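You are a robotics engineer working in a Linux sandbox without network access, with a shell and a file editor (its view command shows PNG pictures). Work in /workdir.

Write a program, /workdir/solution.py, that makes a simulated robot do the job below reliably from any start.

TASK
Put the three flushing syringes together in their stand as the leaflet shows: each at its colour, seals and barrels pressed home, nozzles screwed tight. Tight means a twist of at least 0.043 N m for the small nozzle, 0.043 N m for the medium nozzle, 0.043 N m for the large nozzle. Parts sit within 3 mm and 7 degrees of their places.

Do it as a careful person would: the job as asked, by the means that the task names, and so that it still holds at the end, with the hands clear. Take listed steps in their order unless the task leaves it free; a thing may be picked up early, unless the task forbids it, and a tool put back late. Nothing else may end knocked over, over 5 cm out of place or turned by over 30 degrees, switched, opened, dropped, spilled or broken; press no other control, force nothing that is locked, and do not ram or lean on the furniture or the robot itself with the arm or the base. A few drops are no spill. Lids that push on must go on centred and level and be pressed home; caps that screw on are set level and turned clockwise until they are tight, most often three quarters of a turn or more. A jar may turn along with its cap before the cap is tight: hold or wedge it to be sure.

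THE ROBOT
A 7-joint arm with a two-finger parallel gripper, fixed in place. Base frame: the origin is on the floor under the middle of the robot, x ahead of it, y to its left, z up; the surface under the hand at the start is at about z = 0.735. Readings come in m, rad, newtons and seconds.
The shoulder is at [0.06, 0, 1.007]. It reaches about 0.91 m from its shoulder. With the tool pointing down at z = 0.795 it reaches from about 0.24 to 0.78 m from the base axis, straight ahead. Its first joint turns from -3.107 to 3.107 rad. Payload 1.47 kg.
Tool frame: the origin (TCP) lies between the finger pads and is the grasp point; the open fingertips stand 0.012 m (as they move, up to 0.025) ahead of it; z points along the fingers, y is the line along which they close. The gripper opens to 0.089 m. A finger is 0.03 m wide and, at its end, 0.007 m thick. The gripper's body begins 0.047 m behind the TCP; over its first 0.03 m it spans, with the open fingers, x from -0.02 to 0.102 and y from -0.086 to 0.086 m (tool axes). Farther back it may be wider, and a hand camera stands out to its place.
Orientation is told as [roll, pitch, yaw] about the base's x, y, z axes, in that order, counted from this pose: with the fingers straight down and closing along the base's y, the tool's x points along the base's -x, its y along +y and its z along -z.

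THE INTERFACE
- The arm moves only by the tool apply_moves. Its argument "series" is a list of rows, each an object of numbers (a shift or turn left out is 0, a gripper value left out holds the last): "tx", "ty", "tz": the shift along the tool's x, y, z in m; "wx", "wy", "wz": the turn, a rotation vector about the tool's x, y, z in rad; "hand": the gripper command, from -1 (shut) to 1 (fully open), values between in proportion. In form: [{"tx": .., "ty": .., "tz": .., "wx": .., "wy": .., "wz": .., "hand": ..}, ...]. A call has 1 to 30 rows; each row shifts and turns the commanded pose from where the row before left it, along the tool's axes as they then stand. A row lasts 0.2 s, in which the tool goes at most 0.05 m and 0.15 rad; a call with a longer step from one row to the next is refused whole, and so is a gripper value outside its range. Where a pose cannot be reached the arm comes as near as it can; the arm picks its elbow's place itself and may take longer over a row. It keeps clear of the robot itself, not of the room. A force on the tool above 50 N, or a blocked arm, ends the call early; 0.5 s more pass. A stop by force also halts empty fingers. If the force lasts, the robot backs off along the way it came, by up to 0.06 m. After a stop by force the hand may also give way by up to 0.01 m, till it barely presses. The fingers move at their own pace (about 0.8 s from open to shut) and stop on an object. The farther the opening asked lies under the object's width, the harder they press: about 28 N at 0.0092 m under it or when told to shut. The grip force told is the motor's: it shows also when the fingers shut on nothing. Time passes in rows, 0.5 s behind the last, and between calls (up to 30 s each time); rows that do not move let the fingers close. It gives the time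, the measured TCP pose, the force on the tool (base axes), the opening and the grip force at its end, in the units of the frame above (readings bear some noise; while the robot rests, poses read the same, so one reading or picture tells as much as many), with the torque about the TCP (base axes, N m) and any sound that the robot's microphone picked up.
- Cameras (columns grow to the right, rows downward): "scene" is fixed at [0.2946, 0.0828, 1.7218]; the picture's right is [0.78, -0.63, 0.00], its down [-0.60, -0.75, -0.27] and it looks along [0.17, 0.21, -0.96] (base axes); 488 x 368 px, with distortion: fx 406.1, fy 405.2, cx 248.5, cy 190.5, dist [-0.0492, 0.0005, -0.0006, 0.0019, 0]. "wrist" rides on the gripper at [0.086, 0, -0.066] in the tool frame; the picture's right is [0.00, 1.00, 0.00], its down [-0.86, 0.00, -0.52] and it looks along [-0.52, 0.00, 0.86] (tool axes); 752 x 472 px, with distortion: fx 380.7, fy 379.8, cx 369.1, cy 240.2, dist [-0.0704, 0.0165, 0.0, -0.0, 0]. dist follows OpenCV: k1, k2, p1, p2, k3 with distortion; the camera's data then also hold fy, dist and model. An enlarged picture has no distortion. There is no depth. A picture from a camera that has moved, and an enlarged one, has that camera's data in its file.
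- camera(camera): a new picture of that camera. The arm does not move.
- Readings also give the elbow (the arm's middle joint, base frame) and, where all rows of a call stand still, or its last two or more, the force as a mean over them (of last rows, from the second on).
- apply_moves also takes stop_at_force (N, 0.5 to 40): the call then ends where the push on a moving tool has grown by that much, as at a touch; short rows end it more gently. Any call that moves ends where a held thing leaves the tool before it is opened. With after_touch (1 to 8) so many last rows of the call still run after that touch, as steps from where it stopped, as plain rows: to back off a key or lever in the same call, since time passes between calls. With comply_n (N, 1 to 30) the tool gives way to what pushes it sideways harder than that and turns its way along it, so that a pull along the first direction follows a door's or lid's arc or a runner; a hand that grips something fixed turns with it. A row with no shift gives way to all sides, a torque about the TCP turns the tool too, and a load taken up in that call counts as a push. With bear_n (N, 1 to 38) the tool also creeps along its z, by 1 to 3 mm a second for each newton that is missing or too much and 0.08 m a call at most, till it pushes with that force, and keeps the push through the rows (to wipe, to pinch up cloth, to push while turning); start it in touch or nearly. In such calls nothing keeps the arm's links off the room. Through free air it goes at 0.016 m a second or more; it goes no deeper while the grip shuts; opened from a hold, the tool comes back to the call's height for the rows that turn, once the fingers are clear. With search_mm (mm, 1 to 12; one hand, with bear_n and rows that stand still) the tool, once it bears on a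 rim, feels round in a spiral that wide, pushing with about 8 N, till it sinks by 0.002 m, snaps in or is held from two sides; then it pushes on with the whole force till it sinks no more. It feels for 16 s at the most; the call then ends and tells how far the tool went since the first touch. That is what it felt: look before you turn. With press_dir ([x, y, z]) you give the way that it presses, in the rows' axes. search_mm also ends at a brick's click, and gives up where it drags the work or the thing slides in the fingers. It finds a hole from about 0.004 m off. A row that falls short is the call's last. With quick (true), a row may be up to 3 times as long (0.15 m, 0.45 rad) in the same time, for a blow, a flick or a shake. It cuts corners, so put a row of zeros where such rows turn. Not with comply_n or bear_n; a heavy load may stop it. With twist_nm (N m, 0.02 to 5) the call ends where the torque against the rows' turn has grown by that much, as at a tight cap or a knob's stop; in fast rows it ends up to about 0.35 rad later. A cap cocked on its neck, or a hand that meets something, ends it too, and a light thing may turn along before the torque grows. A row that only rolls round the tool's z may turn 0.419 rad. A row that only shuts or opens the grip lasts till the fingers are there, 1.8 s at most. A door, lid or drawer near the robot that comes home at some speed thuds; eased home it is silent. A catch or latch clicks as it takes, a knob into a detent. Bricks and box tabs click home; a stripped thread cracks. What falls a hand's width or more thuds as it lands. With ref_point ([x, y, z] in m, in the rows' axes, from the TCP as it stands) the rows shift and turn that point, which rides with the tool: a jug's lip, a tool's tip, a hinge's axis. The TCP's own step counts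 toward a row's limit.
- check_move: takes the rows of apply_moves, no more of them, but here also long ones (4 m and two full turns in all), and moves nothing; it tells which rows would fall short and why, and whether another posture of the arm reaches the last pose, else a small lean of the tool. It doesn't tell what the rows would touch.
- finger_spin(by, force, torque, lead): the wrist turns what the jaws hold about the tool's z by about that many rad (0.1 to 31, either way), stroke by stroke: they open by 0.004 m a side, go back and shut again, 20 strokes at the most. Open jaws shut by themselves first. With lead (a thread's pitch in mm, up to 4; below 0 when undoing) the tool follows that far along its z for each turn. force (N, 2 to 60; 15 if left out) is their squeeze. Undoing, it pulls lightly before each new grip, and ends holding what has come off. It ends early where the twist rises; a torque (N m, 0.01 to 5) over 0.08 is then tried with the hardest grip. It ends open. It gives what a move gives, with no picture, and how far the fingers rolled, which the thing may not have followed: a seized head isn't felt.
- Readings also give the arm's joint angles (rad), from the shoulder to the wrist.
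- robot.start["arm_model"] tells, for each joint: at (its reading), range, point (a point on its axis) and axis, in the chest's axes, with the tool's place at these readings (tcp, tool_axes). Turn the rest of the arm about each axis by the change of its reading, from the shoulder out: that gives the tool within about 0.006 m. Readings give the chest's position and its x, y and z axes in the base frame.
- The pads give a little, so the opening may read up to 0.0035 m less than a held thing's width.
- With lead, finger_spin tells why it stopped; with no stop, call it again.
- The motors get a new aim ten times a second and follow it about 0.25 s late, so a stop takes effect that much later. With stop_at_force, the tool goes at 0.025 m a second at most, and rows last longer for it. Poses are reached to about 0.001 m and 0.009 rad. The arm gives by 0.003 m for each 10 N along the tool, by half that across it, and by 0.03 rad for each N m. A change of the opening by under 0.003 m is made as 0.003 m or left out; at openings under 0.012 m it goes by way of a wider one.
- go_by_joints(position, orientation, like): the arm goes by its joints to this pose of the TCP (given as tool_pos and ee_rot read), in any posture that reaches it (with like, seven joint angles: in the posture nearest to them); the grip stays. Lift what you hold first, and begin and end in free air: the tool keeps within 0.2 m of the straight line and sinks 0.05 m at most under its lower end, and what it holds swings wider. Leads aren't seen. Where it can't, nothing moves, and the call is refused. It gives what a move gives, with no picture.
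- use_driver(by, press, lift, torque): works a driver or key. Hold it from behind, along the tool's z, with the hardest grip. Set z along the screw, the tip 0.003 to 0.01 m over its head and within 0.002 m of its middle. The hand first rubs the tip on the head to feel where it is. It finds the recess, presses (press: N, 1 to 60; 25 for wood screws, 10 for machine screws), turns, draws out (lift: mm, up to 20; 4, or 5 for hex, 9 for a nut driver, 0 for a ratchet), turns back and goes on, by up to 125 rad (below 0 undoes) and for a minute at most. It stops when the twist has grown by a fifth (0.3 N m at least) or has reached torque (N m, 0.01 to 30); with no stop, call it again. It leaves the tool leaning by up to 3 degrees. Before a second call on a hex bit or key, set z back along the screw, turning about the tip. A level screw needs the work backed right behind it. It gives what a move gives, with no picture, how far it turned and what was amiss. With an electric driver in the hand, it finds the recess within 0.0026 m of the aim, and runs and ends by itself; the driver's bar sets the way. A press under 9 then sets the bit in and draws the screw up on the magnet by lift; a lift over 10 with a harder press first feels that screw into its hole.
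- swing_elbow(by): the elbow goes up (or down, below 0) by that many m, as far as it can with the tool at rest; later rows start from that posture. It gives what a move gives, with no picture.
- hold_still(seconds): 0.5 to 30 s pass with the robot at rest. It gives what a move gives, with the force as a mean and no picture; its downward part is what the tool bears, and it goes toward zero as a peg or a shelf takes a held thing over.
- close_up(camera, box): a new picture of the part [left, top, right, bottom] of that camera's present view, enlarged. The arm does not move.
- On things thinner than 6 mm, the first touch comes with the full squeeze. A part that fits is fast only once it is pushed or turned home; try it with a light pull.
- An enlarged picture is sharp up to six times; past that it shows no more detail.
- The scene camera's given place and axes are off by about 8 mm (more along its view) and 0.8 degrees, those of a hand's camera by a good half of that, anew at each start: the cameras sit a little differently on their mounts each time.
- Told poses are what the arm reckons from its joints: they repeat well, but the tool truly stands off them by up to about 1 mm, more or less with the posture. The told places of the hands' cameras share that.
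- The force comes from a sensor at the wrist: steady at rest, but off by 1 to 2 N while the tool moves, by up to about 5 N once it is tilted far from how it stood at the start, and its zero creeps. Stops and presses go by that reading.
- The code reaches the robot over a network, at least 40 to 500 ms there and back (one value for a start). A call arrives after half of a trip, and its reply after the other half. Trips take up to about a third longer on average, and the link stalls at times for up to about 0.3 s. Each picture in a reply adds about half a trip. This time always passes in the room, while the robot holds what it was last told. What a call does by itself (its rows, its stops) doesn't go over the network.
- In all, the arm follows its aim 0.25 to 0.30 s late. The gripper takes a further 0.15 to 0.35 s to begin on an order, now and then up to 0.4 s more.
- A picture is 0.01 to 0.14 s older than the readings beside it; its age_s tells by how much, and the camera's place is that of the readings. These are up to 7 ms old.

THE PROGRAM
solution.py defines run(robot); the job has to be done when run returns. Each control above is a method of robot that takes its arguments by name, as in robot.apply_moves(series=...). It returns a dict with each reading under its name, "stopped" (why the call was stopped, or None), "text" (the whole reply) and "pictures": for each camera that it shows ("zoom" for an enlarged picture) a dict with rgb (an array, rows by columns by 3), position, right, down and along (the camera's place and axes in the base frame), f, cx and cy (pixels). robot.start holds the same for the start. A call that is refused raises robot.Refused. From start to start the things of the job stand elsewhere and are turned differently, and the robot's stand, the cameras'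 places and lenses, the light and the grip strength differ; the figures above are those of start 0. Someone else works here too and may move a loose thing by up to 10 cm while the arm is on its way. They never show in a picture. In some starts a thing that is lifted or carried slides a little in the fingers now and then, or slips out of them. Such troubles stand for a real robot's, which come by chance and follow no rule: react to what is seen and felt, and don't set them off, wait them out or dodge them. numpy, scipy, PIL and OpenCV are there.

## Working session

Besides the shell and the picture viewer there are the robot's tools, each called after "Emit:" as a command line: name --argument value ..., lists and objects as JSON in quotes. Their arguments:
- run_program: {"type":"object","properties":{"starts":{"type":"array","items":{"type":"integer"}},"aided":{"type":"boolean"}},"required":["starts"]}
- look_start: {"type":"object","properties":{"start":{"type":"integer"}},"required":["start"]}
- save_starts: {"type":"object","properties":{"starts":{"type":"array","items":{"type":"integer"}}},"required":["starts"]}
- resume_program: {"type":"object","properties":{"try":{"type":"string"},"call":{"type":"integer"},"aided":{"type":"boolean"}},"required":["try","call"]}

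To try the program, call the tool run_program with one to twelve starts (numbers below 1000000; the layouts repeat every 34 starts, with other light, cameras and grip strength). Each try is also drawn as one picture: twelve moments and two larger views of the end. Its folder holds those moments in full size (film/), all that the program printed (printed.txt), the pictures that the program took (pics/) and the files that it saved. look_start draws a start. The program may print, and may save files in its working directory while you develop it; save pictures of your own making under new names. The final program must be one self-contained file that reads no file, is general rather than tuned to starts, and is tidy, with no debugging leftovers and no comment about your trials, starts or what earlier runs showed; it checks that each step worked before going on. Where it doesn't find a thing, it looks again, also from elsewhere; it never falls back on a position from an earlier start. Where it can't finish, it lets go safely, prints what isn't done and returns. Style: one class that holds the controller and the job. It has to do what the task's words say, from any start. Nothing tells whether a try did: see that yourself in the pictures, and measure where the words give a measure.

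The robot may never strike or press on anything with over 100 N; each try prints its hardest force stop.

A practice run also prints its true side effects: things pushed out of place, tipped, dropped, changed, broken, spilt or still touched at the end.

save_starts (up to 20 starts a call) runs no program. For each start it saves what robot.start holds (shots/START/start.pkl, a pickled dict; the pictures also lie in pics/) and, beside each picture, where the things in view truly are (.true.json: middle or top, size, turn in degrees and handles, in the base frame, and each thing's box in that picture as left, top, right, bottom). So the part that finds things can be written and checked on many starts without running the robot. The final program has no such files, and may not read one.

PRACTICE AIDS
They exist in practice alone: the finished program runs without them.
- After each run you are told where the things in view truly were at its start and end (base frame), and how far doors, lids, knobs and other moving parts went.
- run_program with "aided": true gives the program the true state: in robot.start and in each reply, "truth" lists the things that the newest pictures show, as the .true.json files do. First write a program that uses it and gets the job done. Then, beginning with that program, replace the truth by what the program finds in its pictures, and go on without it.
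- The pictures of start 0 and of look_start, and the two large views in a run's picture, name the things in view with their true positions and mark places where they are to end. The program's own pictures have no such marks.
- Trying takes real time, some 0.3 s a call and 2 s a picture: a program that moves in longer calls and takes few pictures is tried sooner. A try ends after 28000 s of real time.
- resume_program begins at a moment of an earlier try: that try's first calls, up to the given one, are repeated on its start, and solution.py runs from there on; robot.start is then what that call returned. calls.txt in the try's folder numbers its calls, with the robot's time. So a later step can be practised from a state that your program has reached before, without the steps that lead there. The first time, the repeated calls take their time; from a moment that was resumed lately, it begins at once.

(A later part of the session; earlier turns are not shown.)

```bash
cd /workdir; ls; ls dev; wc -l dev/core.py; sed -n 1,420p dev/core.py
```

```text
dev
pics
runs
shots
solution.py
start0
base.py
cal.py
core.py
core_v0.py
core_v1.py
e1.py
e2.py
e3.py
e4.py
e5.py
e6.py
e7.py
e8.py
e9.py
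ed.py
fing.py
fitprof.py
lay.py
mk.py
mont.py
off.py
prof.py
rec.sh
summ.sh
t_bar.py
t_blk.py
t_cal.py
t_f2.py
t_fall.py
t_fl.py
t_hold.py
t_ly.py
t_ov.py
t_plain.py
t_st.py
t_tg.py
t_z.py
t_z2.py
tail_new.py
trace.py
vis.py
x1.py
x2.py
x3.py
x4.py
x5.py
xlib.py
1301 dev/core.py
"""Puts three flushing syringes together in their stand, guided by the hand camera and the wrist's force sensor."""
from collections import namedtuple
from itertools import product
from operator import itemgetter

import cv2
import numpy as np
from scipy.ndimage import map_coordinates
from scipy.optimize import least_squares
from scipy.spatial import ConvexHull, cKDTree
from scipy.spatial.transform import Rotation

MM = 0.001
TURN = 2 * np.pi
FIRST, SECOND = itemgetter(0), itemgetter(1)
UP = np.array([0.0, 0.0, 1.0])
LEVEL = np.zeros(3)

# The robot.
SHOULDER = np.array([0.06, 0.0, 1.007])
ARM_LENGTH, WRIST_OFFSET, HAND_LENGTH = 0.642, 0.076, 0.2468
FINGERS_DOWN = np.diag([-1.0, 1.0, -1.0])
CAMERA_PLACE = np.array([0.0865, 0.0, -0.067])
CAMERA_AXES = Rotation.from_euler('xyz', [-0.5433, 0.0, np.pi / 2]).as_matrix()
FULL_OPENING = 0.089
# The tool's yaw, counted from the direction away from the shoulder, within which the last joint turns freely.
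USUAL_YAW = -0.5
YAWS = np.linspace(USUAL_YAW, -5.7, 27)

# The bench and the stand.
BENCH = 0.735
TRAY = BENCH + 3.8 * MM
STAND_TOP = BENCH + 20 * MM
SOCKET_FLOOR = BENCH + 8 * MM
OVERVIEW = BENCH + 0.265
STAND_HALF = np.array([130, 40]) * MM
SOCKET_PITCH, SOCKET_Y = 85 * MM, 8 * MM
BAR_HALF, BAR_Y = np.array([19.9, 3.4]) * MM, -18 * MM

SIZES = ('small', 'medium', 'large')
KINDS = ('plunger', 'seal', 'barrel', 'nozzle')
COLOURS = {'small': 'green', 'medium': 'blue', 'large': 'orange'}
HUES = {'green': 140.0, 'blue': 219.0, 'orange': 22.0}

THREAD_PITCH, THREAD, STROKE = 2 * MM, 4 * np.pi, 4.8
TIGHT = 0.065
UPRIGHT = np.cos(np.radians(12))
SCOOP = np.radians(55)

# profile and body list (height, radius) pairs: what shows in colour, and all of it. width and grip: the part's
# width between the pads and the TCP's height over its base. mouth, seat, home: its base's height over the socket's
# floor where it meets what takes it, where it comes to rest on that, and where it is fast.
Part = namedtuple('Part', 'name kind size colour profile body height middle width grip mouth seat home')
Pose = namedtuple('Pose', 'base axis')
View = namedtuple('View', 'rgb place axes focal centre dist tool tool_axes gap cache')


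def make_parts():
    parts = {}
    for size, bore, length, peg, neck in zip(SIZES, (19.6, 24, 29), (100.3, 111.3, 124.6), (3, 4, 5), (3.5, 4.3, 5.2)):
        r, rod, top, cup = bore / 2, 0.31 * bore, length - 3, neck + 4.6
        shapes = {
            'plunger': ([(0, r + 2.2), (0.8, r + 3), (13.2, r + 3), (14, r + 2.2), (14, rod), (length - 9, rod),
                         (length - 9, r - 2), (length - 6, r - 2), (length - 6, peg), (length - 1, peg),
                         (length, peg - 1)], [], (bore - 4, length - 8, 12, 0, 0)),
            'seal': ([(0, r - 0.35), (11.1, r - 0.35), (12.9, r - 2.05)], [],
                     (bore - 0.6, 27.5, length, length - 4.7, length - 6)),
            'barrel': ([(0, r + 7), (3, r + 7)],
                       [(3, r + 2.2), (top - 11, r + 2.2), (top - 9, r + 0.2), (top - 9, neck), (top - 1, neck),
                        (top, neck - 1)], (bore + 4.4, top - 14, length + 7, 24.5, 23.3)),
            'nozzle': ([(0, cup - 0.2), (1, cup + 0.1), (12, cup + 0.1), (14, cup - 0.7), (14, 3.5), (38, 1.5)], [],
                       (2 * cup, 28.5, top + 23.3, top + 19.3, top + 14.7))}
        for kind, (profile, rest, measures) in shapes.items():
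            profile, body = np.array(profile) * MM, np.array(profile + rest) * MM
            heights, radii = profile.T
            middle = np.average((heights[1:] + heights[:-1]) / 2, weights=np.diff(heights) * radii[1:] ** 1.5)
            parts[kind, size] = Part(f'{size} {kind}', kind, size, 'black' if kind == 'seal' else COLOURS[size],
                                     profile, body, body[-1, 0], middle, *(np.array(measures) * MM))
    return parts


PARTS = make_parts()


def unit(v):
    return v / np.linalg.norm(v, axis=-1, keepdims=True)


def heading(angle):
    return np.array([np.cos(angle), np.sin(angle), 0.0])


def at_height(point, z):
    return np.array([point[0], point[1], z])


def apart(a, b):
    """The level distance between two points."""
    return float(np.hypot(a[0] - b[0], a[1] - b[1]))


def turn(rotation_vector):
    return Rotation.from_rotvec(rotation_vector).as_matrix()


def swing(a, b):
    """The shortest turn from one direction to another, as a rotation vector."""
    normal = np.cross(a, b)
    return normal * np.arctan2(np.linalg.norm(normal), a @ b) / (np.linalg.norm(normal) + 1e-12)


def wrap(angle):
    return (angle + np.pi) % (2 * np.pi) - np.pi


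def shifts(*vectors):
    return [(*vector, 0, 0, 0) for vector in vectors]


def turns(*vectors):
    return [(0, 0, 0, *vector) for vector in vectors]


SIDEWAYS = shifts((3 * MM, 0, 0), (0, 3 * MM, 0))


class Setback(Exception):
    """A step did not work."""


class SyringeJob:
    def __init__(self, robot):
        self.robot = robot
        self.reading = robot.start
        self.mount = np.zeros(6)
        self.bias = np.zeros(3)
        self.stand = None
        self.sightings = {part.name: [] for part in PARTS.values()}
        self.placed = {size: [] for size in SIZES}
        self.work_area = self.plain = None
        self.held = self.hold = self.hold_gap = None
        self.snapped, self.turned = False, 0.0
        self.yaw = 0.0
        self.resync()

    # ------------------------------------------------------------------ moving

    @staticmethod
    def azimuth(point):
        return np.arctan2(point[1] - SHOULDER[1], point[0] - SHOULDER[0])

    @staticmethod
    def orientation(yaw, lean):
        return turn(lean) @ turn(UP * yaw) @ FINGERS_DOWN

    @staticmethod
    def tilted(yaw, tilt):
        """The lean that lowers the camera's side of the hand by an angle."""
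        return -tilt * heading(yaw + np.pi / 2)

    @staticmethod
    def hand_value(opening):
        return float(np.clip(2 * opening / FULL_OPENING - 1, -1, 1))

    @staticmethod
    def fingertip(opening):
        """How far the fingertips stand ahead of the TCP."""
        return 0.0255 - 0.0135 * ((opening - 0.015) / 0.074) ** 2

    @property
    def tool(self):
        return np.array(self.reading['tool_pos']) + self.bias

    @property
    def gap(self):
        return self.reading['finger_gap']

    @property
    def load(self):
        return self.reading.get('mean force', self.reading['ft_force'])[2]

    def resync(self):
        """Takes the measured pose as the commanded one, as the robot does after a stop."""
        self.aim = self.tool
        attitude = Rotation.from_euler('xyz', self.reading['ee_rot'])
        _, _, z, w = attitude.as_quat()
        self.yaw += wrap(2 * np.arctan2(z, w) - self.yaw)
        self.lean = (attitude * Rotation.from_rotvec(-UP * self.yaw)).as_rotvec()

    def send(self, rows, **options):
        """Runs rows and tells whether they ran to their end."""
        self.reading = self.robot.apply_moves(series=rows, **options)
        self.snapped |= any(word in str(self.reading.get('heard')) for word in ('snap', 'click'))
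        if self.reading['stopped']:
            self.resync()
        if self.held and self.gap < 0.55 * self.hold_gap:
            name, self.held = self.held.name, None
            raise Setback(f'the {name} slipped out of the fingers')
        return not self.reading['stopped']

    def rows_to(self, place, yaw, lean, step, swivel):
        """Rows that lead on a straight line from the commanded pose to the given one."""
        angle = abs(yaw - self.yaw) + np.linalg.norm(lean - self.lean)
        count = max(1, int(np.ceil(max(np.linalg.norm(place - self.aim) / step, angle / swivel))))
        rows, axes = [], self.orientation(self.yaw, self.lean)
        for share in np.arange(1, count + 1) / count:
            following = self.orientation(self.yaw + share * (yaw - self.yaw), self.lean + share * (lean - self.lean))
            values = [*(axes.T @ (place - self.aim) / count), *Rotation.from_matrix(axes.T @ following).as_rotvec()]
            rows.append(dict(zip(('tx', 'ty', 'tz', 'wx', 'wy', 'wz'), np.round(values, 8).tolist())))
            axes = following
        return rows

    def move(self, place, yaw=None, lean=None, opening=None, step=0.04, swivel=0.14, **options):
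        """Moves the tool straight to a pose and tells whether it got there without a stop."""
        place = np.array(place, float)
        yaw = self.yaw if yaw is None else yaw
        lean = self.lean if lean is None else np.array(lean, float)
        rows = self.rows_to(place, yaw, lean, step, swivel)
        if opening is not None:
            rows[0]['hand'] = self.hand_value(opening)
        start = self.aim, self.yaw, self.lean
        for first in range(0, len(rows), 30):
            share = min(first + 30, len(rows)) / len(rows)
            self.aim, self.yaw, self.lean = (a + share * (b - a) for a, b in zip(start, (place, yaw, lean)))
            if not self.send(rows[first:first + 30], **options):
                return False
        return True

    def set_opening(self, opening):
        self.send([{'hand': self.hand_value(opening)}])

    def in_reach(self, place, yaw, lean):
        along = self.orientation(yaw, lean)[:, 2]
        wrist = place - HAND_LENGTH * along - SHOULDER
        return np.hypot(wrist @ along, np.linalg.norm(np.cross(wrist, along)) - WRIST_OFFSET) < ARM_LENGTH

    def reaching(self, place, yaw, lean):
        """A lean, with the fingers turned outward by as much more as the reach asks for."""
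        for extra in np.arange(0, 0.9, 0.01):
            leaning = lean + self.tilted(self.azimuth(place), extra)
            if self.in_reach(place, yaw, leaning):
                return leaning
        raise Setback('a place is out of reach')

    def go(self, place, yaw=None, lean=None, opening=None):
        """Moves through free air."""
        yaw = self.yaw if yaw is None else yaw
        if not self.move(place, yaw, self.reaching(place, yaw, self.lean if lean is None else lean), opening):
            raise Setback(f'the arm was stopped: {self.reading["stopped"]}')
        if np.linalg.norm(self.tool - self.aim) > 8 * MM:
            self.resync()
            raise Setback('the arm fell short of a place')

    def unfold(self, azimuth):
        """Brings the arm, near the robot, into the upright posture from which all joints have room both ways."""
        place, yaw = at_height(SHOULDER + 0.38 * heading(azimuth), 1.05), azimuth + USUAL_YAW
        self.reading = self.robot.go_by_joints(position=place.tolist(), orientation=[0, 0, float(yaw)],
                                               like=[float(azimuth), -0.2, 0, 2.0, 0, 1.35, -np.pi - USUAL_YAW])
        self.yaw = yaw
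        self.resync()

    def retreat(self):
        self.rise()
        self.go(at_height(SHOULDER + 0.38 * heading(self.azimuth(self.aim)), 1.05), lean=LEVEL)

    def pause(self):
        """Lets the arm come to rest."""
        self.send([{}, {}])

    def safe_height(self):
        """The height at which the fingers, and what they hold, pass over everything on the bench."""
        top = max(self.obstacles()[:, 2].max(), TRAY + PARTS['plunger', 'large'].height)
        return top + 0.02 + (max(np.linalg.norm(self.hold.base), 0.03) if self.held else 0.03)

    def rise(self):
        height = self.safe_height()
        if self.aim[2] < height - MM:
            self.go(at_height(self.aim, height))

    def travel(self, place, yaw, lean=LEVEL, opening=None):
        """Goes up, over and down to a pose."""
        self.rise()
        height = max(self.safe_height(), place[2])
        self.go(at_height(place, height), yaw, lean, opening)
        if height > place[2] + MM:
            self.go(place, yaw, lean)

    def steer(self, point, offset, tolerance):
        """Brings a point that rides with the tool over a given point, by the hand camera's exact pose."""
        for _ in range(4):
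            self.pause()
            view = self.look()
            miss = at_height(point - view.tool - view.tool_axes @ offset, 0)
            if np.linalg.norm(miss) < tolerance:
                break
            self.move(self.aim + miss)
        return view

    def feel_down(self, distance, step=2 * MM, force=3.5):
        """Goes down until something is touched, by the distance at most; tells whether there was a touch."""
        return not self.move(self.aim - UP * distance, step=step, stop_at_force=force)

    def push(self, force, zero, travel=3 * MM):
        """Pushes straight down from a touch up to a force or a snap, steering against the arm's sideways give."""
        start, snapped = self.tool, self.snapped
        for _ in range(24):
            missing = force - (self.load - zero)
            if missing < 1.5 or start[2] - self.tool[2] > travel or self.snapped > snapped:
                break
            if not self.move(self.aim - UP * np.clip(missing / 2, 1, 4) * MM - 0.8 * at_height(self.tool - start, 0)):
                break

    # ------------------------------------------------------------------ room for the hand

    @staticmethod
    def surface(part, pose):
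        """Points spread over a part."""
        across = unit(np.cross(pose.axis, [0.3, 0.5, 0.2]))
        ring = np.array([turn(pose.axis * angle) @ across for angle in np.arange(8) * np.pi / 4])
        heights = np.r_[np.arange(0, part.height, 8 * MM), part.height]
        radii = np.interp(heights, *part.body.T)
        return np.vstack([pose.base + z * pose.axis + r * ring for z, r in zip(heights, radii)])

    def home_pose(self, part):
        return Pose(self.socket(part.size) + UP * part.home, UP)

    def obstacles(self, but=None):
        """Points on all that stands about, but for a given part and its syringe."""
        points = [np.array([[0, 0, BENCH]])]
        for part in PARTS.values():
            if part is not but:
                points += [self.surface(part, pose) for _, pose in self.sightings[part.name]]
        if self.stand is not None:
            grid = np.stack(np.meshgrid(np.linspace(-1, 1, 27), np.linspace(-1, 1, 9)), axis=-1).reshape(-1, 2)
            points.append(self.on_stand(self.stand, grid * STAND_HALF))
            for size, parts in self.placed.items():
                if not (but is self.held and but and but.size == size):
                    points += [self.surface(part, self.home_pose(part)) for part in parts]
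        return np.vstack(points)

    def crowding(self, points, place, axes, opening):
        """A cost that grows as the hand comes near the points on its way down to a pose."""
        points = np.vstack([points[np.linalg.norm(points - place, axis=1) < 0.3], [place - UP]])
        tip, half = self.fingertip(opening), opening / 2
        boxes = (((-0.015, -half - 0.009, -0.047), (0.015, half + 0.009, tip)),
                 ((-0.016, -half - 0.022, -0.047), (0.016, half + 0.022, tip - 0.017)),
                 ((-0.022, -0.086, -0.077), (0.104, 0.086, -0.047)), ((-0.05, -0.086, -0.3), (0.12, 0.086, -0.077)))
        local = (np.vstack([points - UP * rise for rise in (0, 0.015, 0.04)]) - place) @ axes
        room = min(np.linalg.norm(local - np.clip(local, low, high), axis=1).min() for low, high in boxes)
        return 3 * max(0, 1 - room / (8 * MM)) + 20 * (room < MM)

    def tool_pose(self, hold, pose, yaw):
        """The tool's place and lean that give a pose to a part which lies in the hand as 'hold'."""
        lean = swing(self.orientation(yaw, LEVEL) @ hold.axis, pose.axis)
        return pose.base - self.orientation(yaw, lean) @ hold.base, lean

    def choose_yaw(self, part, hold, pose, lift, obstacles):
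        """The cost and yaw of the best way to have a part at a pose, and at 'lift' over it, in the hand."""
        azimuth, best = self.azimuth(pose.base), (np.inf, None)
        for offset in YAWS:
            yaw = azimuth + offset
            place, lean = self.tool_pose(hold, pose, yaw)
            if self.in_reach(place + UP * lift, yaw, lean):
                cost = self.crowding(obstacles, place, self.orientation(yaw, lean), part.width + 0.02)
                best = min(best, (cost + 1 - np.cos(offset) - 0.05 * offset, yaw))
        return best

    def plan_grasp(self, part, pose):
        """How a standing part is to lie in the hand, and the yaw for taking it."""
        here, there, plans = self.obstacles(part), self.obstacles(), []
        for pitch in np.radians([0, 3, 6, 9, 12, 15, 18, 22, 26, 30]):
            axis = np.array([-np.sin(pitch), 0, -np.cos(pitch)])
            height = part.grip - 0.017 + (0.015 * np.sin(pitch) if part.height < 0.05 else 0)
            hold = Pose(0.017 * UP - height * axis, axis)
            cost, yaw = self.choose_yaw(part, hold, pose, 0.015, here)
            at_mouth = Pose(self.socket(part.size) + UP * part.mouth, UP)
            plans.append((cost + self.choose_yaw(part, hold, at_mouth, 0.02, there[:0])[0] + 6 * pitch, pitch, hold, yaw))
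        cost, _, hold, yaw = min(plans)
        if not np.isfinite(cost):
            raise Setback(f'the {part.name} is out of reach')
        return hold, yaw

    # ------------------------------------------------------------------ pictures

    def make_view(self, picture, on_hand=True):
        u, _, v = np.linalg.svd(np.array([picture['right'], picture['down'], picture['along']]).T)
        axes, place = u @ v, np.array(picture['position'])
        tool_axes = axes @ CAMERA_AXES.T
        view = View(picture['rgb'], place, axes, np.array([picture['f'], picture.get('fy', picture['f'])]),
                    np.array([picture['cx'], picture['cy']]) - 0.5, np.array(picture.get('dist', np.zeros(5))),
                    place - tool_axes @ CAMERA_PLACE, tool_axes, self.gap if on_hand else None, {})
        return self.remount(view, self.mount) if on_hand else view

    @staticmethod
    def remount(view, mount):
        """The view as taken by a hand camera that is shifted and turned on its mount by the given amounts."""
        axes = view.tool_axes @ CAMERA_AXES
        return view._replace(place=view.tool + view.tool_axes @ CAMERA_PLACE + axes @ mount[:3],
                             axes=axes @ turn(mount[3:]))

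    def look(self):
        return self.make_view(self.robot.camera(camera='wrist')['pictures']['wrist'])

    def foresee(self, view):
        """A view of the hand camera, moved to where the tool now stands."""
        return self.remount(view._replace(tool=self.tool, tool_axes=self.orientation(self.yaw, self.lean)), self.mount)

    def look_closely(self, view, points, margin):
        """An enlarged picture of the given points, which the given view shows from where the tool now stands."""
        pixels = self.project(view, np.array(points))
        pad = margin * self.scale(view, np.mean(points, axis=0))
        size = np.array(view.rgb.shape[1::-1])
        low = np.clip(pixels.min(axis=0) - pad, 0, size - 40)
        high = np.clip(pixels.max(axis=0) + pad, low + 40, size)
        box = [int(value) for value in (*low, *high)]
        return self.make_view(self.robot.close_up(camera='wrist', box=box)['pictures']['zoom'])

    def look_at(self, view, part, pose):
        """An enlarged picture of what shows of a part in colour."""
        ends = [pose.base, pose.base + part.profile[-1, 0] * pose.axis]
```

```bash
cd /workdir; sed -n 420,860p dev/core.py
```

```text
        ends = [pose.base, pose.base + part.profile[-1, 0] * pose.axis]
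        return self.look_closely(view, ends, part.profile[:, 1].max() + 0.012)

    @staticmethod
    def project(view, points):
        local = (points - view.place) @ view.axes
        depth = np.maximum(local[..., 2], 0.01)
        x, y = np.clip(local[..., 0] / depth, -3, 3), np.clip(local[..., 1] / depth, -3, 3)
        r2 = x * x + y * y
        k1, k2, p1, p2 = view.dist[:4]
        gain = 1 + k1 * r2 + k2 * r2 * r2
        return view.centre + view.focal * np.stack([x * gain + 2 * p1 * x * y + p2 * (r2 + 2 * x * x),
                                                    y * gain + 2 * p2 * x * y + p1 * (r2 + 2 * y * y)], axis=-1)

    @staticmethod
    def on_level(view, pixels, z):
        """The points at height z that show at the given pixels."""
        flat = (np.reshape(pixels, (-1, 1, 2)) - view.centre) / view.focal
        flat = cv2.undistortPoints(flat, np.eye(3), view.dist)[:, 0]
        rays = np.c_[flat, np.ones(len(flat))] @ view.axes.T
        return view.place + rays * ((z - view.place[2]) / np.minimum(rays[:, 2:], -0.05))

    @staticmethod
    def scale(view, point):
        """Pixels per metre at a point."""
        return view.focal[0] / max((point - view.place) @ view.axes[:, 2], 0.01)

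    @staticmethod
    def tone(view, colour):
        """A picture that is high where things have the colour; its steps mark their edges."""
        if ('tone', colour) not in view.cache:
            rgb = cv2.GaussianBlur(view.rgb.astype(np.float32), (0, 0), 0.8)
            light = rgb.mean(axis=2)
            if colour in HUES:
                tint = np.cos(np.radians(HUES[colour] - np.array([0, 120, 240]))).astype(np.float32)
                tone = 8 * (rgb @ tint) / np.sqrt(light + 10)
            elif colour in ('white', 'clear'):
                tone = rgb.min(axis=2)
            else:
                tone = -16 * np.sqrt(rgb.max(axis=2) + 5)
            view.cache['tone', colour] = tone
        return view.cache['tone', colour]

    @staticmethod
    def colour_masks(view, colour):
        """The masks of what may have a colour, and of what surely has it."""
        if ('masks', colour) not in view.cache:
            rgb = cv2.GaussianBlur(view.rgb.astype(np.float32) / 255, (0, 0), 0.8)
            hue, saturation, value = cv2.split(cv2.cvtColor(rgb, cv2.COLOR_RGB2HSV))
            if colour in HUES:
                off = abs((hue - HUES[colour] + 180) % 360 - 180)
                masks = [(off < most) & (saturation > least) & (value > 0.1) for most, least in ((28, 0.28), (20, 0.4))]
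            else:
                masks = [(value < most * np.percentile(value, 60)) & (saturation < 0.45) for most in (0.55, 0.42)]
            view.cache['masks', colour] = [mask.astype(np.uint8) for mask in masks]
        return view.cache['masks', colour]

    @staticmethod
    def edge_mask(view):
        light = np.log(cv2.GaussianBlur(view.rgb.astype(np.float32), (0, 0), 1.2).mean(axis=2) + 20)
        return cv2.dilate((np.hypot(*np.gradient(light)) > 0.02).astype(np.uint8), np.ones((3, 3), np.uint8))

    def hidden(self, view):
        """The mask of what a view does not show well: its border and the fingers."""
        if 'hidden' not in view.cache:
            mask = np.ones(view.rgb.shape[:2], np.uint8)
            mask[4:-4, 4:-4] = 0
            if view.gap is not None:
                tip = self.fingertip(view.gap) + MM
                for side in (-1, 1):
                    for thickness, front in ((0.009, tip), (0.014, tip - 0.017), (0.022, tip - 0.039)):
                        corners = np.array([(x, side * (view.gap / 2 + y), z) for x in (-0.0165, 0.0165)
                                            for y in (-0.5 * MM, thickness) for z in (front, -0.045)])
                        self.fill_hull(mask, self.project(view, view.tool + corners @ view.tool_axes.T))
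            view.cache['hidden'] = mask
        return view.cache['hidden']

    @staticmethod
    def fill_hull(mask, pixels):
        cv2.fillConvexPoly(mask, cv2.convexHull(np.round(pixels * 16).astype(np.int32)), 1, cv2.LINE_8, 4)

    @staticmethod
    def sample(mask, pixels):
        rows = np.clip(np.round(pixels[..., 1]).astype(int), 0, mask.shape[0] - 1)
        columns = np.clip(np.round(pixels[..., 0]).astype(int), 0, mask.shape[1] - 1)
        return mask[rows, columns] > 0

    def find_edges(self, view, colour, pixels, normals, reach):
        """Along each normal, the place within reach where the colour ends, and how sharp that edge is."""
        steps = np.arange(-np.ceil(reach) - 1, np.ceil(reach) + 1.1, 0.5)
        line = pixels[:, None] + steps[:, None] * normals[:, None]
        values = map_coordinates(self.tone(view, colour), [line[..., 1], line[..., 0]], order=1, mode='nearest')
        drop = values[:, :-2] - values[:, 2:]
        if colour == 'clear':
            drop = 1.5 * abs(drop)
        best = drop[:, 1:-1].argmax(axis=1) + 1
        before, peak, after = (drop[np.arange(len(best)), best + k] for k in (-1, 0, 1))
        offset = steps[best + 1] + 0.25 * np.clip((before - after) / (before + after - 2 * peak - 1e-9), -1, 1)
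        return pixels + offset[:, None] * normals, peak * ((peak >= before) & (peak >= after))

    def normals(self, view, points, tangents, outward):
        """Picture normals of a contour through the points, turned to the side that 'outward' points to."""
        pixels = self.project(view, points)
        along = unit(self.project(view, points + 1e-5 * tangents) - pixels + 1e-12)
        normals = along[:, ::-1] * [1, -1]
        side = np.sign(((self.project(view, points + 1e-5 * outward) - pixels) * normals).sum(axis=1))
        return pixels, normals * side[:, None]

    def blobs(self, view, colour):
        """The pixels of each patch of a colour."""
        for mask in self.colour_masks(view, colour)[colour in HUES:]:
            count, labels, stats, _ = cv2.connectedComponentsWithStats(mask & (1 - self.hidden(view)))
            for label in range(1, count):
                left, top, width, height, area = stats[label]
                if area >= 25:
                    yield np.argwhere(labels[top:top + height, left:left + width] == label)[:, ::-1] + [left, top]

    # ------------------------------------------------------------------ turned shapes

    def silhouette(self, view, profile, pose):
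        """The mask of a turned shape, and points of its outline (from its base) with their pixels and normals."""
        to_camera = view.place - pose.base
        height = to_camera @ pose.axis
        front = unit(to_camera - height * pose.axis + 1e-9)
        side, distance = np.cross(pose.axis, front), to_camera @ front

        def spokes(angles):
            return np.outer(np.cos(angles), front) + np.outer(np.sin(angles), side)

        ring = spokes(np.linspace(0, 2 * np.pi, 48, endpoint=False))
        points = [z * pose.axis + r * ring for z, r in profile]
        tangents, outward = [np.cross(pose.axis, ring)] * len(profile), [ring] * len(profile)
        mask = np.zeros(view.rgb.shape[:2], np.uint8)
        for i, ((z0, r0), (z1, r1)) in enumerate(zip(profile, profile[1:])):
            if z1 > z0:
                self.fill_hull(mask, self.project(view, pose.base + np.vstack(points[i:i + 2])))
                cosine = (r0 + (r1 - r0) / (z1 - z0) * (height - z0)) / distance
                shares = np.arange(z0 + 0.75 * MM, z1 - 0.5 * MM, 1.5 * MM)[:, None] - z0
                for spoke in spokes(np.arccos(cosine) * np.array([-1, 1])) if abs(cosine) < 1 else ():
                    slope = pose.axis + (r1 - r0) / (z1 - z0) * spoke
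                    points.append(z0 * pose.axis + r0 * spoke + shares * slope)
                    tangents.append(np.tile(slope, (len(shares), 1)))
                    outward.append(np.tile(spoke, (len(shares), 1)))
        points = np.vstack(points)
        pixels, normals = self.normals(view, pose.base + points, np.vstack(tangents), np.vstack(outward))
        on_rim = ~self.sample(mask, pixels + 1.6 * normals)
        return mask, points[on_rim], pixels[on_rim], normals[on_rim]

    def fit_shape(self, views, profile, colour, pose, freedom, reaches, pivot=0.0, cover=0):
        """Moves a turned shape until its outline lies on the edges that the views show.

        freedom: rows of (shift, turn about the point at height 'pivot'), each as large as it is likely to be.
        Returns the pose and the share of the visible outline that lies on an edge.
        """
        freedom = np.array(freedom, float)
        start, amounts = pose, np.zeros(len(freedom))

        def posed(values):
            change = values @ freedom
            rotation = turn(change[3:])
            axis = rotation @ start.axis
            return Pose(start.base + change[:3] + pivot * (start.axis - axis), axis), rotation

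        for reach in reaches:
            pose, rotation = posed(amounts)
            found, total = [], 0
            for view in views:
                hidden, scale = self.hidden(view) | cover, self.scale(view, pose.base + pivot * pose.axis)
                _, points, pixels, normals = self.silhouette(view, profile, pose)
                shown = ~self.sample(hidden, pixels) & ~self.sample(hidden, pixels + 2 * normals)
                edges, sharpness = self.find_edges(view, colour, pixels, normals, max(reach * scale, 1.5))
                slack, used = 0.4 + 0.05 * MM * scale, shown & (sharpness > 3)
                found.append((view, points[used] @ rotation, edges[used], normals[used] / slack,
                              np.full(used.sum(), max(1, 0.2 * reach * scale / slack))))
                total += shown.sum()
            widths = np.concatenate([entry[4] for entry in found])
            if len(widths) < 12:
                return pose, 0.0

            def misses(values):
                moved, turned = posed(values)
                return np.concatenate([((self.project(view, moved.base + points @ turned.T) - edges) * normals).sum(1)
                                       for view, points, edges, normals, _ in found])

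            def costs(values):
                miss = misses(values) / widths
                return np.r_[np.sign(miss) * np.sqrt(np.log1p(miss * miss)) * widths * 0.5, values]

            amounts = least_squares(costs, amounts, max_nfev=15).x
        return posed(amounts)[0], float((abs(misses(amounts)) < 2).sum() / total)

    # ------------------------------------------------------------------ the stand

    @staticmethod
    def on_stand(stand, flat):
        """Points of the stand's top, given along and across it, in the base frame."""
        flat = np.asarray(flat)
        return (at_height(stand, STAND_TOP) + flat[..., :1] * heading(stand[2])
                + flat[..., 1:] * heading(stand[2] + np.pi / 2))

    def socket(self, size):
        return at_height(self.on_stand(self.stand, [(SIZES.index(size) - 1) * SOCKET_PITCH, SOCKET_Y]), SOCKET_FLOOR)

    @staticmethod
    def stand_contours():
        """Points on the edges of the stand's white top, each with the direction away from the white."""
        def rectangle(middle, half, spacing):
            for axis in (0, 1):
                span = half[1 - axis] - spacing / 2
                for sign in (-1, 1):
                    for along in np.linspace(-span, span, int(2 * span / spacing) + 1):
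                        normal = sign * np.eye(2)[axis]
                        yield middle + normal * half + along * np.eye(2)[1 - axis], normal

        contour = list(rectangle(np.zeros(2), STAND_HALF, 10 * MM))
        for i, size in enumerate(SIZES):
            x, radius = (i - 1) * SOCKET_PITCH, PARTS['plunger', size].profile[1, 1] + 0.5 * MM
            contour += [(point, -normal) for point, normal in rectangle(np.array([x, BAR_Y]), BAR_HALF, 2.5 * MM)]
            for angle in np.linspace(0, 2 * np.pi, 32, endpoint=False):
                contour.append(([x, SOCKET_Y] + radius * heading(angle)[:2], -heading(angle)[:2]))
        return np.array([point for point, _ in contour]), np.array([normal for _, normal in contour])

    def cover(self, view, stand=None):
        """The mask of what the held part, and with a stand's pose given the parts in the stand, hide in a view."""
        mask = np.zeros(view.rgb.shape[:2], np.uint8)
        if self.held:
            mask |= self.silhouette(view, self.held.body, self.held_pose(view))[0]
        for i, size in enumerate(SIZES if stand is not None else ()):
            floor = at_height(self.on_stand(stand, [(i - 1) * SOCKET_PITCH, SOCKET_Y]), SOCKET_FLOOR)
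            for part in self.placed[size]:
                mask |= self.silhouette(view, part.body, Pose(floor + UP * part.home, UP))[0]
        return cv2.dilate(mask, np.ones((7, 7), np.uint8))

    def stand_edges(self, view, stand, reach):
        """The stand's contour points that show on an edge, those edges, their normals, and how many are in view."""
        flat, away = self.stand_contours()
        points = self.on_stand(stand, flat)
        outward = self.on_stand(stand, flat + away) - points
        pixels, normals = self.normals(view, points, np.cross(UP, outward), outward)
        over_side = (abs(flat) > STAND_HALF - MM).any(axis=1) & (((view.place - points) * outward).sum(axis=1) > 0)
        shown = ~self.sample(self.hidden(view) | self.cover(view, stand), pixels) & ~over_side
        edges, sharpness = self.find_edges(view, 'white', pixels, normals,
                                           max(reach * self.scale(view, points.mean(axis=0)), 1.5))
        used = shown & (sharpness > 3)
        return flat[used], edges[used], normals[used], shown.sum()

    def fit_stand(self, view, stand, reaches=(3 * MM, 1.5 * MM, MM), free_camera=False):
        """Refines the stand's place and turn in one view; also gives the share of its contour that lies on edges."""
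        values, eye = np.array([*stand, 0.0]), view
        for reach in reaches:
            flat, edges, normals, shown = self.stand_edges(eye, values[:3], reach)
            if len(flat) < 20:
                return values[:3], 0.0

            def misses(trial):
                seen = view._replace(place=view.place + UP * trial[3] * free_camera)
                return ((self.project(seen, self.on_stand(trial, flat)) - edges) * normals).sum(axis=1)

            values = least_squares(misses, values, loss='cauchy', f_scale=0.5 + 300 * reach, max_nfev=15,
                                   x_scale=[MM, MM, 0.01, MM]).x
            eye = view._replace(place=view.place + UP * values[3] * free_camera)
        return values[:3], float((abs(misses(values)) < 1.0).sum() / max(shown, 120 if free_camera else 35))

    def find_stand(self, view, free_camera=False):
        """The stand's place and turn, found from any of its coloured bars, or None."""
        best, best_share = None, 0.5
        for i, size in enumerate(SIZES):
            for pixels in self.blobs(view, COLOURS[size]):
                points = self.on_level(view, pixels, STAND_TOP)[:, :2]
                spread, directions = np.linalg.eigh(np.cov(points.T))
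                width, length = np.sqrt(12 * np.maximum(spread, 0))
                if not (32 * MM < length < 48 * MM and 4 * MM < width < 11 * MM):
                    continue
                for angle in np.arctan2(*directions[::-1, 1]) + np.array([0, np.pi]):
                    offset = self.on_stand([0, 0, angle], [(i - 1) * SOCKET_PITCH, BAR_Y])[:2]
                    stand, share = self.fit_stand(view, [*(points.mean(axis=0) - offset), angle],
                                                  (5 * MM, 4 * MM, 2 * MM, MM), free_camera)
                    if share > best_share:
                        best, best_share = stand, share
        return best

    def fit_mount(self, views, stands):
        """The camera mount and the stand pose that explain all views; also each view's share of matching edges."""
        found = []
        for view, stand in zip(views, stands):
            eye = view
            for reach in (6 * MM, 3 * MM, 1.5 * MM, MM):
                flat, edges, normals, _ = self.stand_edges(eye, stand, reach)

                def misses(mount):
                    seen = self.project(self.remount(view, self.mount + mount), self.on_stand(stand, flat))
                    return np.r_[((seen - edges) * normals).sum(axis=1), mount / 0.01]

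                change = least_squares(misses, np.zeros(6), loss='soft_l1', f_scale=0.5, x_scale=MM).x
                eye = self.remount(view, self.mount + change)
            found.append((flat, edges, normals))

        def all_misses(values):
            return [((self.project(self.remount(view, values[:6]), self.on_stand(values[6:], flat)) - edges)
                     * normals).sum(axis=1) for view, (flat, edges, normals) in zip(views, found)]

        values = np.r_[self.mount, np.mean([stand[:2] for stand in stands], axis=0), stands[-1][2]]
        for loss in ('soft_l1', 'cauchy'):
            values = least_squares(lambda trial: np.concatenate(all_misses(trial) + [trial[:6] / 0.01]), values,
                                   loss=loss, f_scale=0.7, x_scale=MM).x
        return values[:6], values[6:], [np.mean(abs(miss) < 1.2) for miss in all_misses(values)]

    def lookouts(self, near):
        """Goes from one place with a wide view of the bench to the next, the nearest first, and gives the views."""
        places = [at_height(SHOULDER + radius * heading(angle), 1.03)
                  for radius in (0.36, 0.54) for angle in np.arange(-0.45, 2.0, 0.4)]
        for place in sorted(places, key=lambda place: apart(place + 0.1 * heading(self.azimuth(place)), near)):
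            self.travel(place, self.azimuth(place) + USUAL_YAW, opening=None if self.held else FULL_OPENING)
            yield self.look()

    def search_stand(self, near):
        for view in self.lookouts(near):
            stand = self.find_stand(view, free_camera=True)
            if stand is not None:
                return stand
        raise Setback('the stand is nowhere to be seen')

    def calibrate(self):
        """Finds the stand, and from several views of it how the hand camera really sits on its mount."""
        stand = self.find_stand(self.make_view(self.robot.start['pictures']['wrist']), free_camera=True)
        if stand is None:
            stand = self.find_stand(self.make_view(self.robot.start['pictures']['scene'], False), free_camera=True)
        self.unfold(self.azimuth(self.tool if stand is None else stand))
        for _ in range(4):
            stand = self.search_stand(self.tool) if stand is None else stand
            views, stands, biases = [], [], []
            for offset, z, side in ((-0.6, 0.97, 0.05), (-2.2, 0.97, -0.05), (-3.7, 0.96, 0), (-2, 0.92, 0.04),
                                    (-0.6, 0.915, -0.03)):
                yaw = self.azimuth(stand) + offset
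                self.travel(at_height(stand, z) - 0.02 * heading(yaw) + side * heading(yaw + np.pi / 2), yaw)
                self.pause()
                view = self.look()
                found = self.find_stand(view, free_camera=True)
                biases.append(view.tool - self.reading['tool_pos'])
                if found is not None:
                    views.append(view)
                    stands.append(found)
            if len(views) >= 4:
                mount, stand, shares = self.fit_mount(views, stands)
                if min(shares) > 0.7:
                    self.aim = self.aim + np.mean(biases, axis=0) - self.bias
                    self.mount, self.stand, self.bias = mount, stand, np.mean(biases, axis=0)
                    return
            stand = stands[-1] if stands else None
        raise Setback('the views of the stand do not agree')

    # ------------------------------------------------------------------ finding parts

    def loose_parts(self):
        return [part for part in PARTS.values()
                if part is not self.held and not any(part is other for other in self.placed[part.size])]

    def across_stand(self, points):
        """How far points lie along and across the stand from its middle."""
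        return ((points - at_height(self.stand, 0)) @ turn(UP * self.stand[2]))[..., :2]

    def ground(self, point):
        """The height of what a thing at a point rests on."""
        return STAND_TOP if (abs(self.across_stand(point)) < STAND_HALF).all() else TRAY

    def is_bar(self, view, pixels):
        """Whether a patch is one of the stand's coloured bars."""
        flat = self.across_stand(self.on_level(view, pixels, STAND_TOP))
        flat[:, 0] -= SOCKET_PITCH * np.clip(np.round(flat[:, 0] / SOCKET_PITCH), -1, 1)
        return (abs(flat - [0, BAR_Y]) < BAR_HALF + 2 * MM).all(axis=1).mean() > 0.9

    def is_seated(self, part, pose):
        """Whether a part in a pose rests on what takes it."""
        play = 0.025 if part.kind == 'barrel' else 2.5 * MM
        return (pose.axis[2] > UPRIGHT and apart(pose.base, self.socket(part.size)) < 3 * MM
                and part.home - 3 * MM < pose.base[2] - SOCKET_FLOOR < part.seat + play)

    def coloured(self, view, part, pose):
        """The mask of what shows of a part in its colour."""
        mask = self.silhouette(view, part.profile, pose)[0] & (1 - self.hidden(view))
        return mask & (1 - self.silhouette(view, part.body[2:], pose)[0]) if part.kind == 'barrel' else mask

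    def rate(self, view, part, pose, freedom):
        """Fits a part to a view from a first guess; gives a score, which is 1 at best, and the pose."""
        pose, share = self.fit_shape([view], part.profile, part.colour, pose, freedom, (5 * MM, 2.5 * MM, 1.2 * MM),
                                     part.middle)
        _, _, pixels, normals = self.silhouette(view, part.profile, pose)
        (maybe, surely), inside = self.colour_masks(view, part.colour), self.coloured(view, part, pose)
        shown = ~self.sample(self.hidden(view), pixels)
        if shown.mean() < 0.6 or not inside.any():
            return 0.0, pose
        spill = self.sample(surely, (pixels + (1.5 + 1.5 * MM * self.scale(view, pose.base)) * normals)[shown]).mean()
        return 0.6 * ((maybe & inside).sum() / inside.sum() - spill) + 0.4 * share, pose

    def lay_over(self, view, part, pixels, axis):
        """Lays a part with a given axis over a patch of its colour; gives their overlap and the pose."""
        lift = part.middle if axis[2] else 0.9 * part.profile[:, 1].max()
        centre = pixels.mean(axis=0)
        level = self.ground(self.on_level(view, centre, STAND_TOP + lift)[0]) + lift
        pose = Pose(self.on_level(view, centre, level)[0] - part.middle * axis, axis)
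        for _ in range(2):
            shape = self.coloured(view, part, pose)
            moments = cv2.moments(shape)
            if apart(pose.base, SHOULDER) > 0.88 or not 0.4 * moments['m00'] < len(pixels) < 2.2 * moments['m00']:
                return 0.0, pose
            middle = np.array([moments['m10'], moments['m01']]) / moments['m00']
            seen, drawn = self.on_level(view, [centre, middle], level)
            pose = Pose(pose.base + seen - drawn, axis)
        common = self.sample(shape, pixels).sum()
        return common / (len(pixels) + moments['m00'] - common), pose

    @staticmethod
    def anyhow(pose, rise):
        """The freedom of a part that may lie or lean in any way."""
        across = unit(np.cross(pose.axis, [0.001, 0, 1]))
        return 3 * np.array(SIDEWAYS + shifts(UP * rise) + turns(0.06 * across, 0.1 * np.cross(across, pose.axis)))

    def matches(self, view, part, pixels, fallen):
        """Scores and poses of a part that would explain a patch of its colour: standing, and if asked also lying."""
        overlap, pose = self.lay_over(view, part, pixels, UP)
        if overlap:
            yield self.rate(view, part, pose, 3 * np.array(SIDEWAYS))
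        points = self.on_level(view, pixels, TRAY + 0.01)[:, :2]
        if fallen and self.in_work_area(points.mean(axis=0), 0.13) and not self.is_bar(view, pixels):
            longest = np.linalg.eigh(np.cov(points.T))[1][:, 1]
            guesses = [self.lay_over(view, part, pixels, heading(np.arctan2(*longest[::-1]) + angle))
                       for angle in np.arange(8) * np.pi / 4]
            for overlap, pose in sorted(guesses, key=FIRST)[-2:]:
                if overlap > 0.3:
                    score, pose = self.rate(view, part, pose, self.anyhow(pose, MM))
                    yield score - 0.05, pose

    def spot(self, view, fallen=False):
        """Notes the loose parts that a view shows, if asked also those that fell, and gives their poses by name."""
        found, seen = [], {}
        for colour in (*HUES, 'black'):
            parts = [part for part in self.loose_parts() if part.colour == colour]
            for pixels in self.blobs(view, colour) if parts else ():
                options = [(*entry, part) for part in parts for entry in self.matches(view, part, pixels, fallen)]
                found += sorted(options, key=FIRST)[-1:]
        for part in self.loose_parts() if fallen else ():
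```

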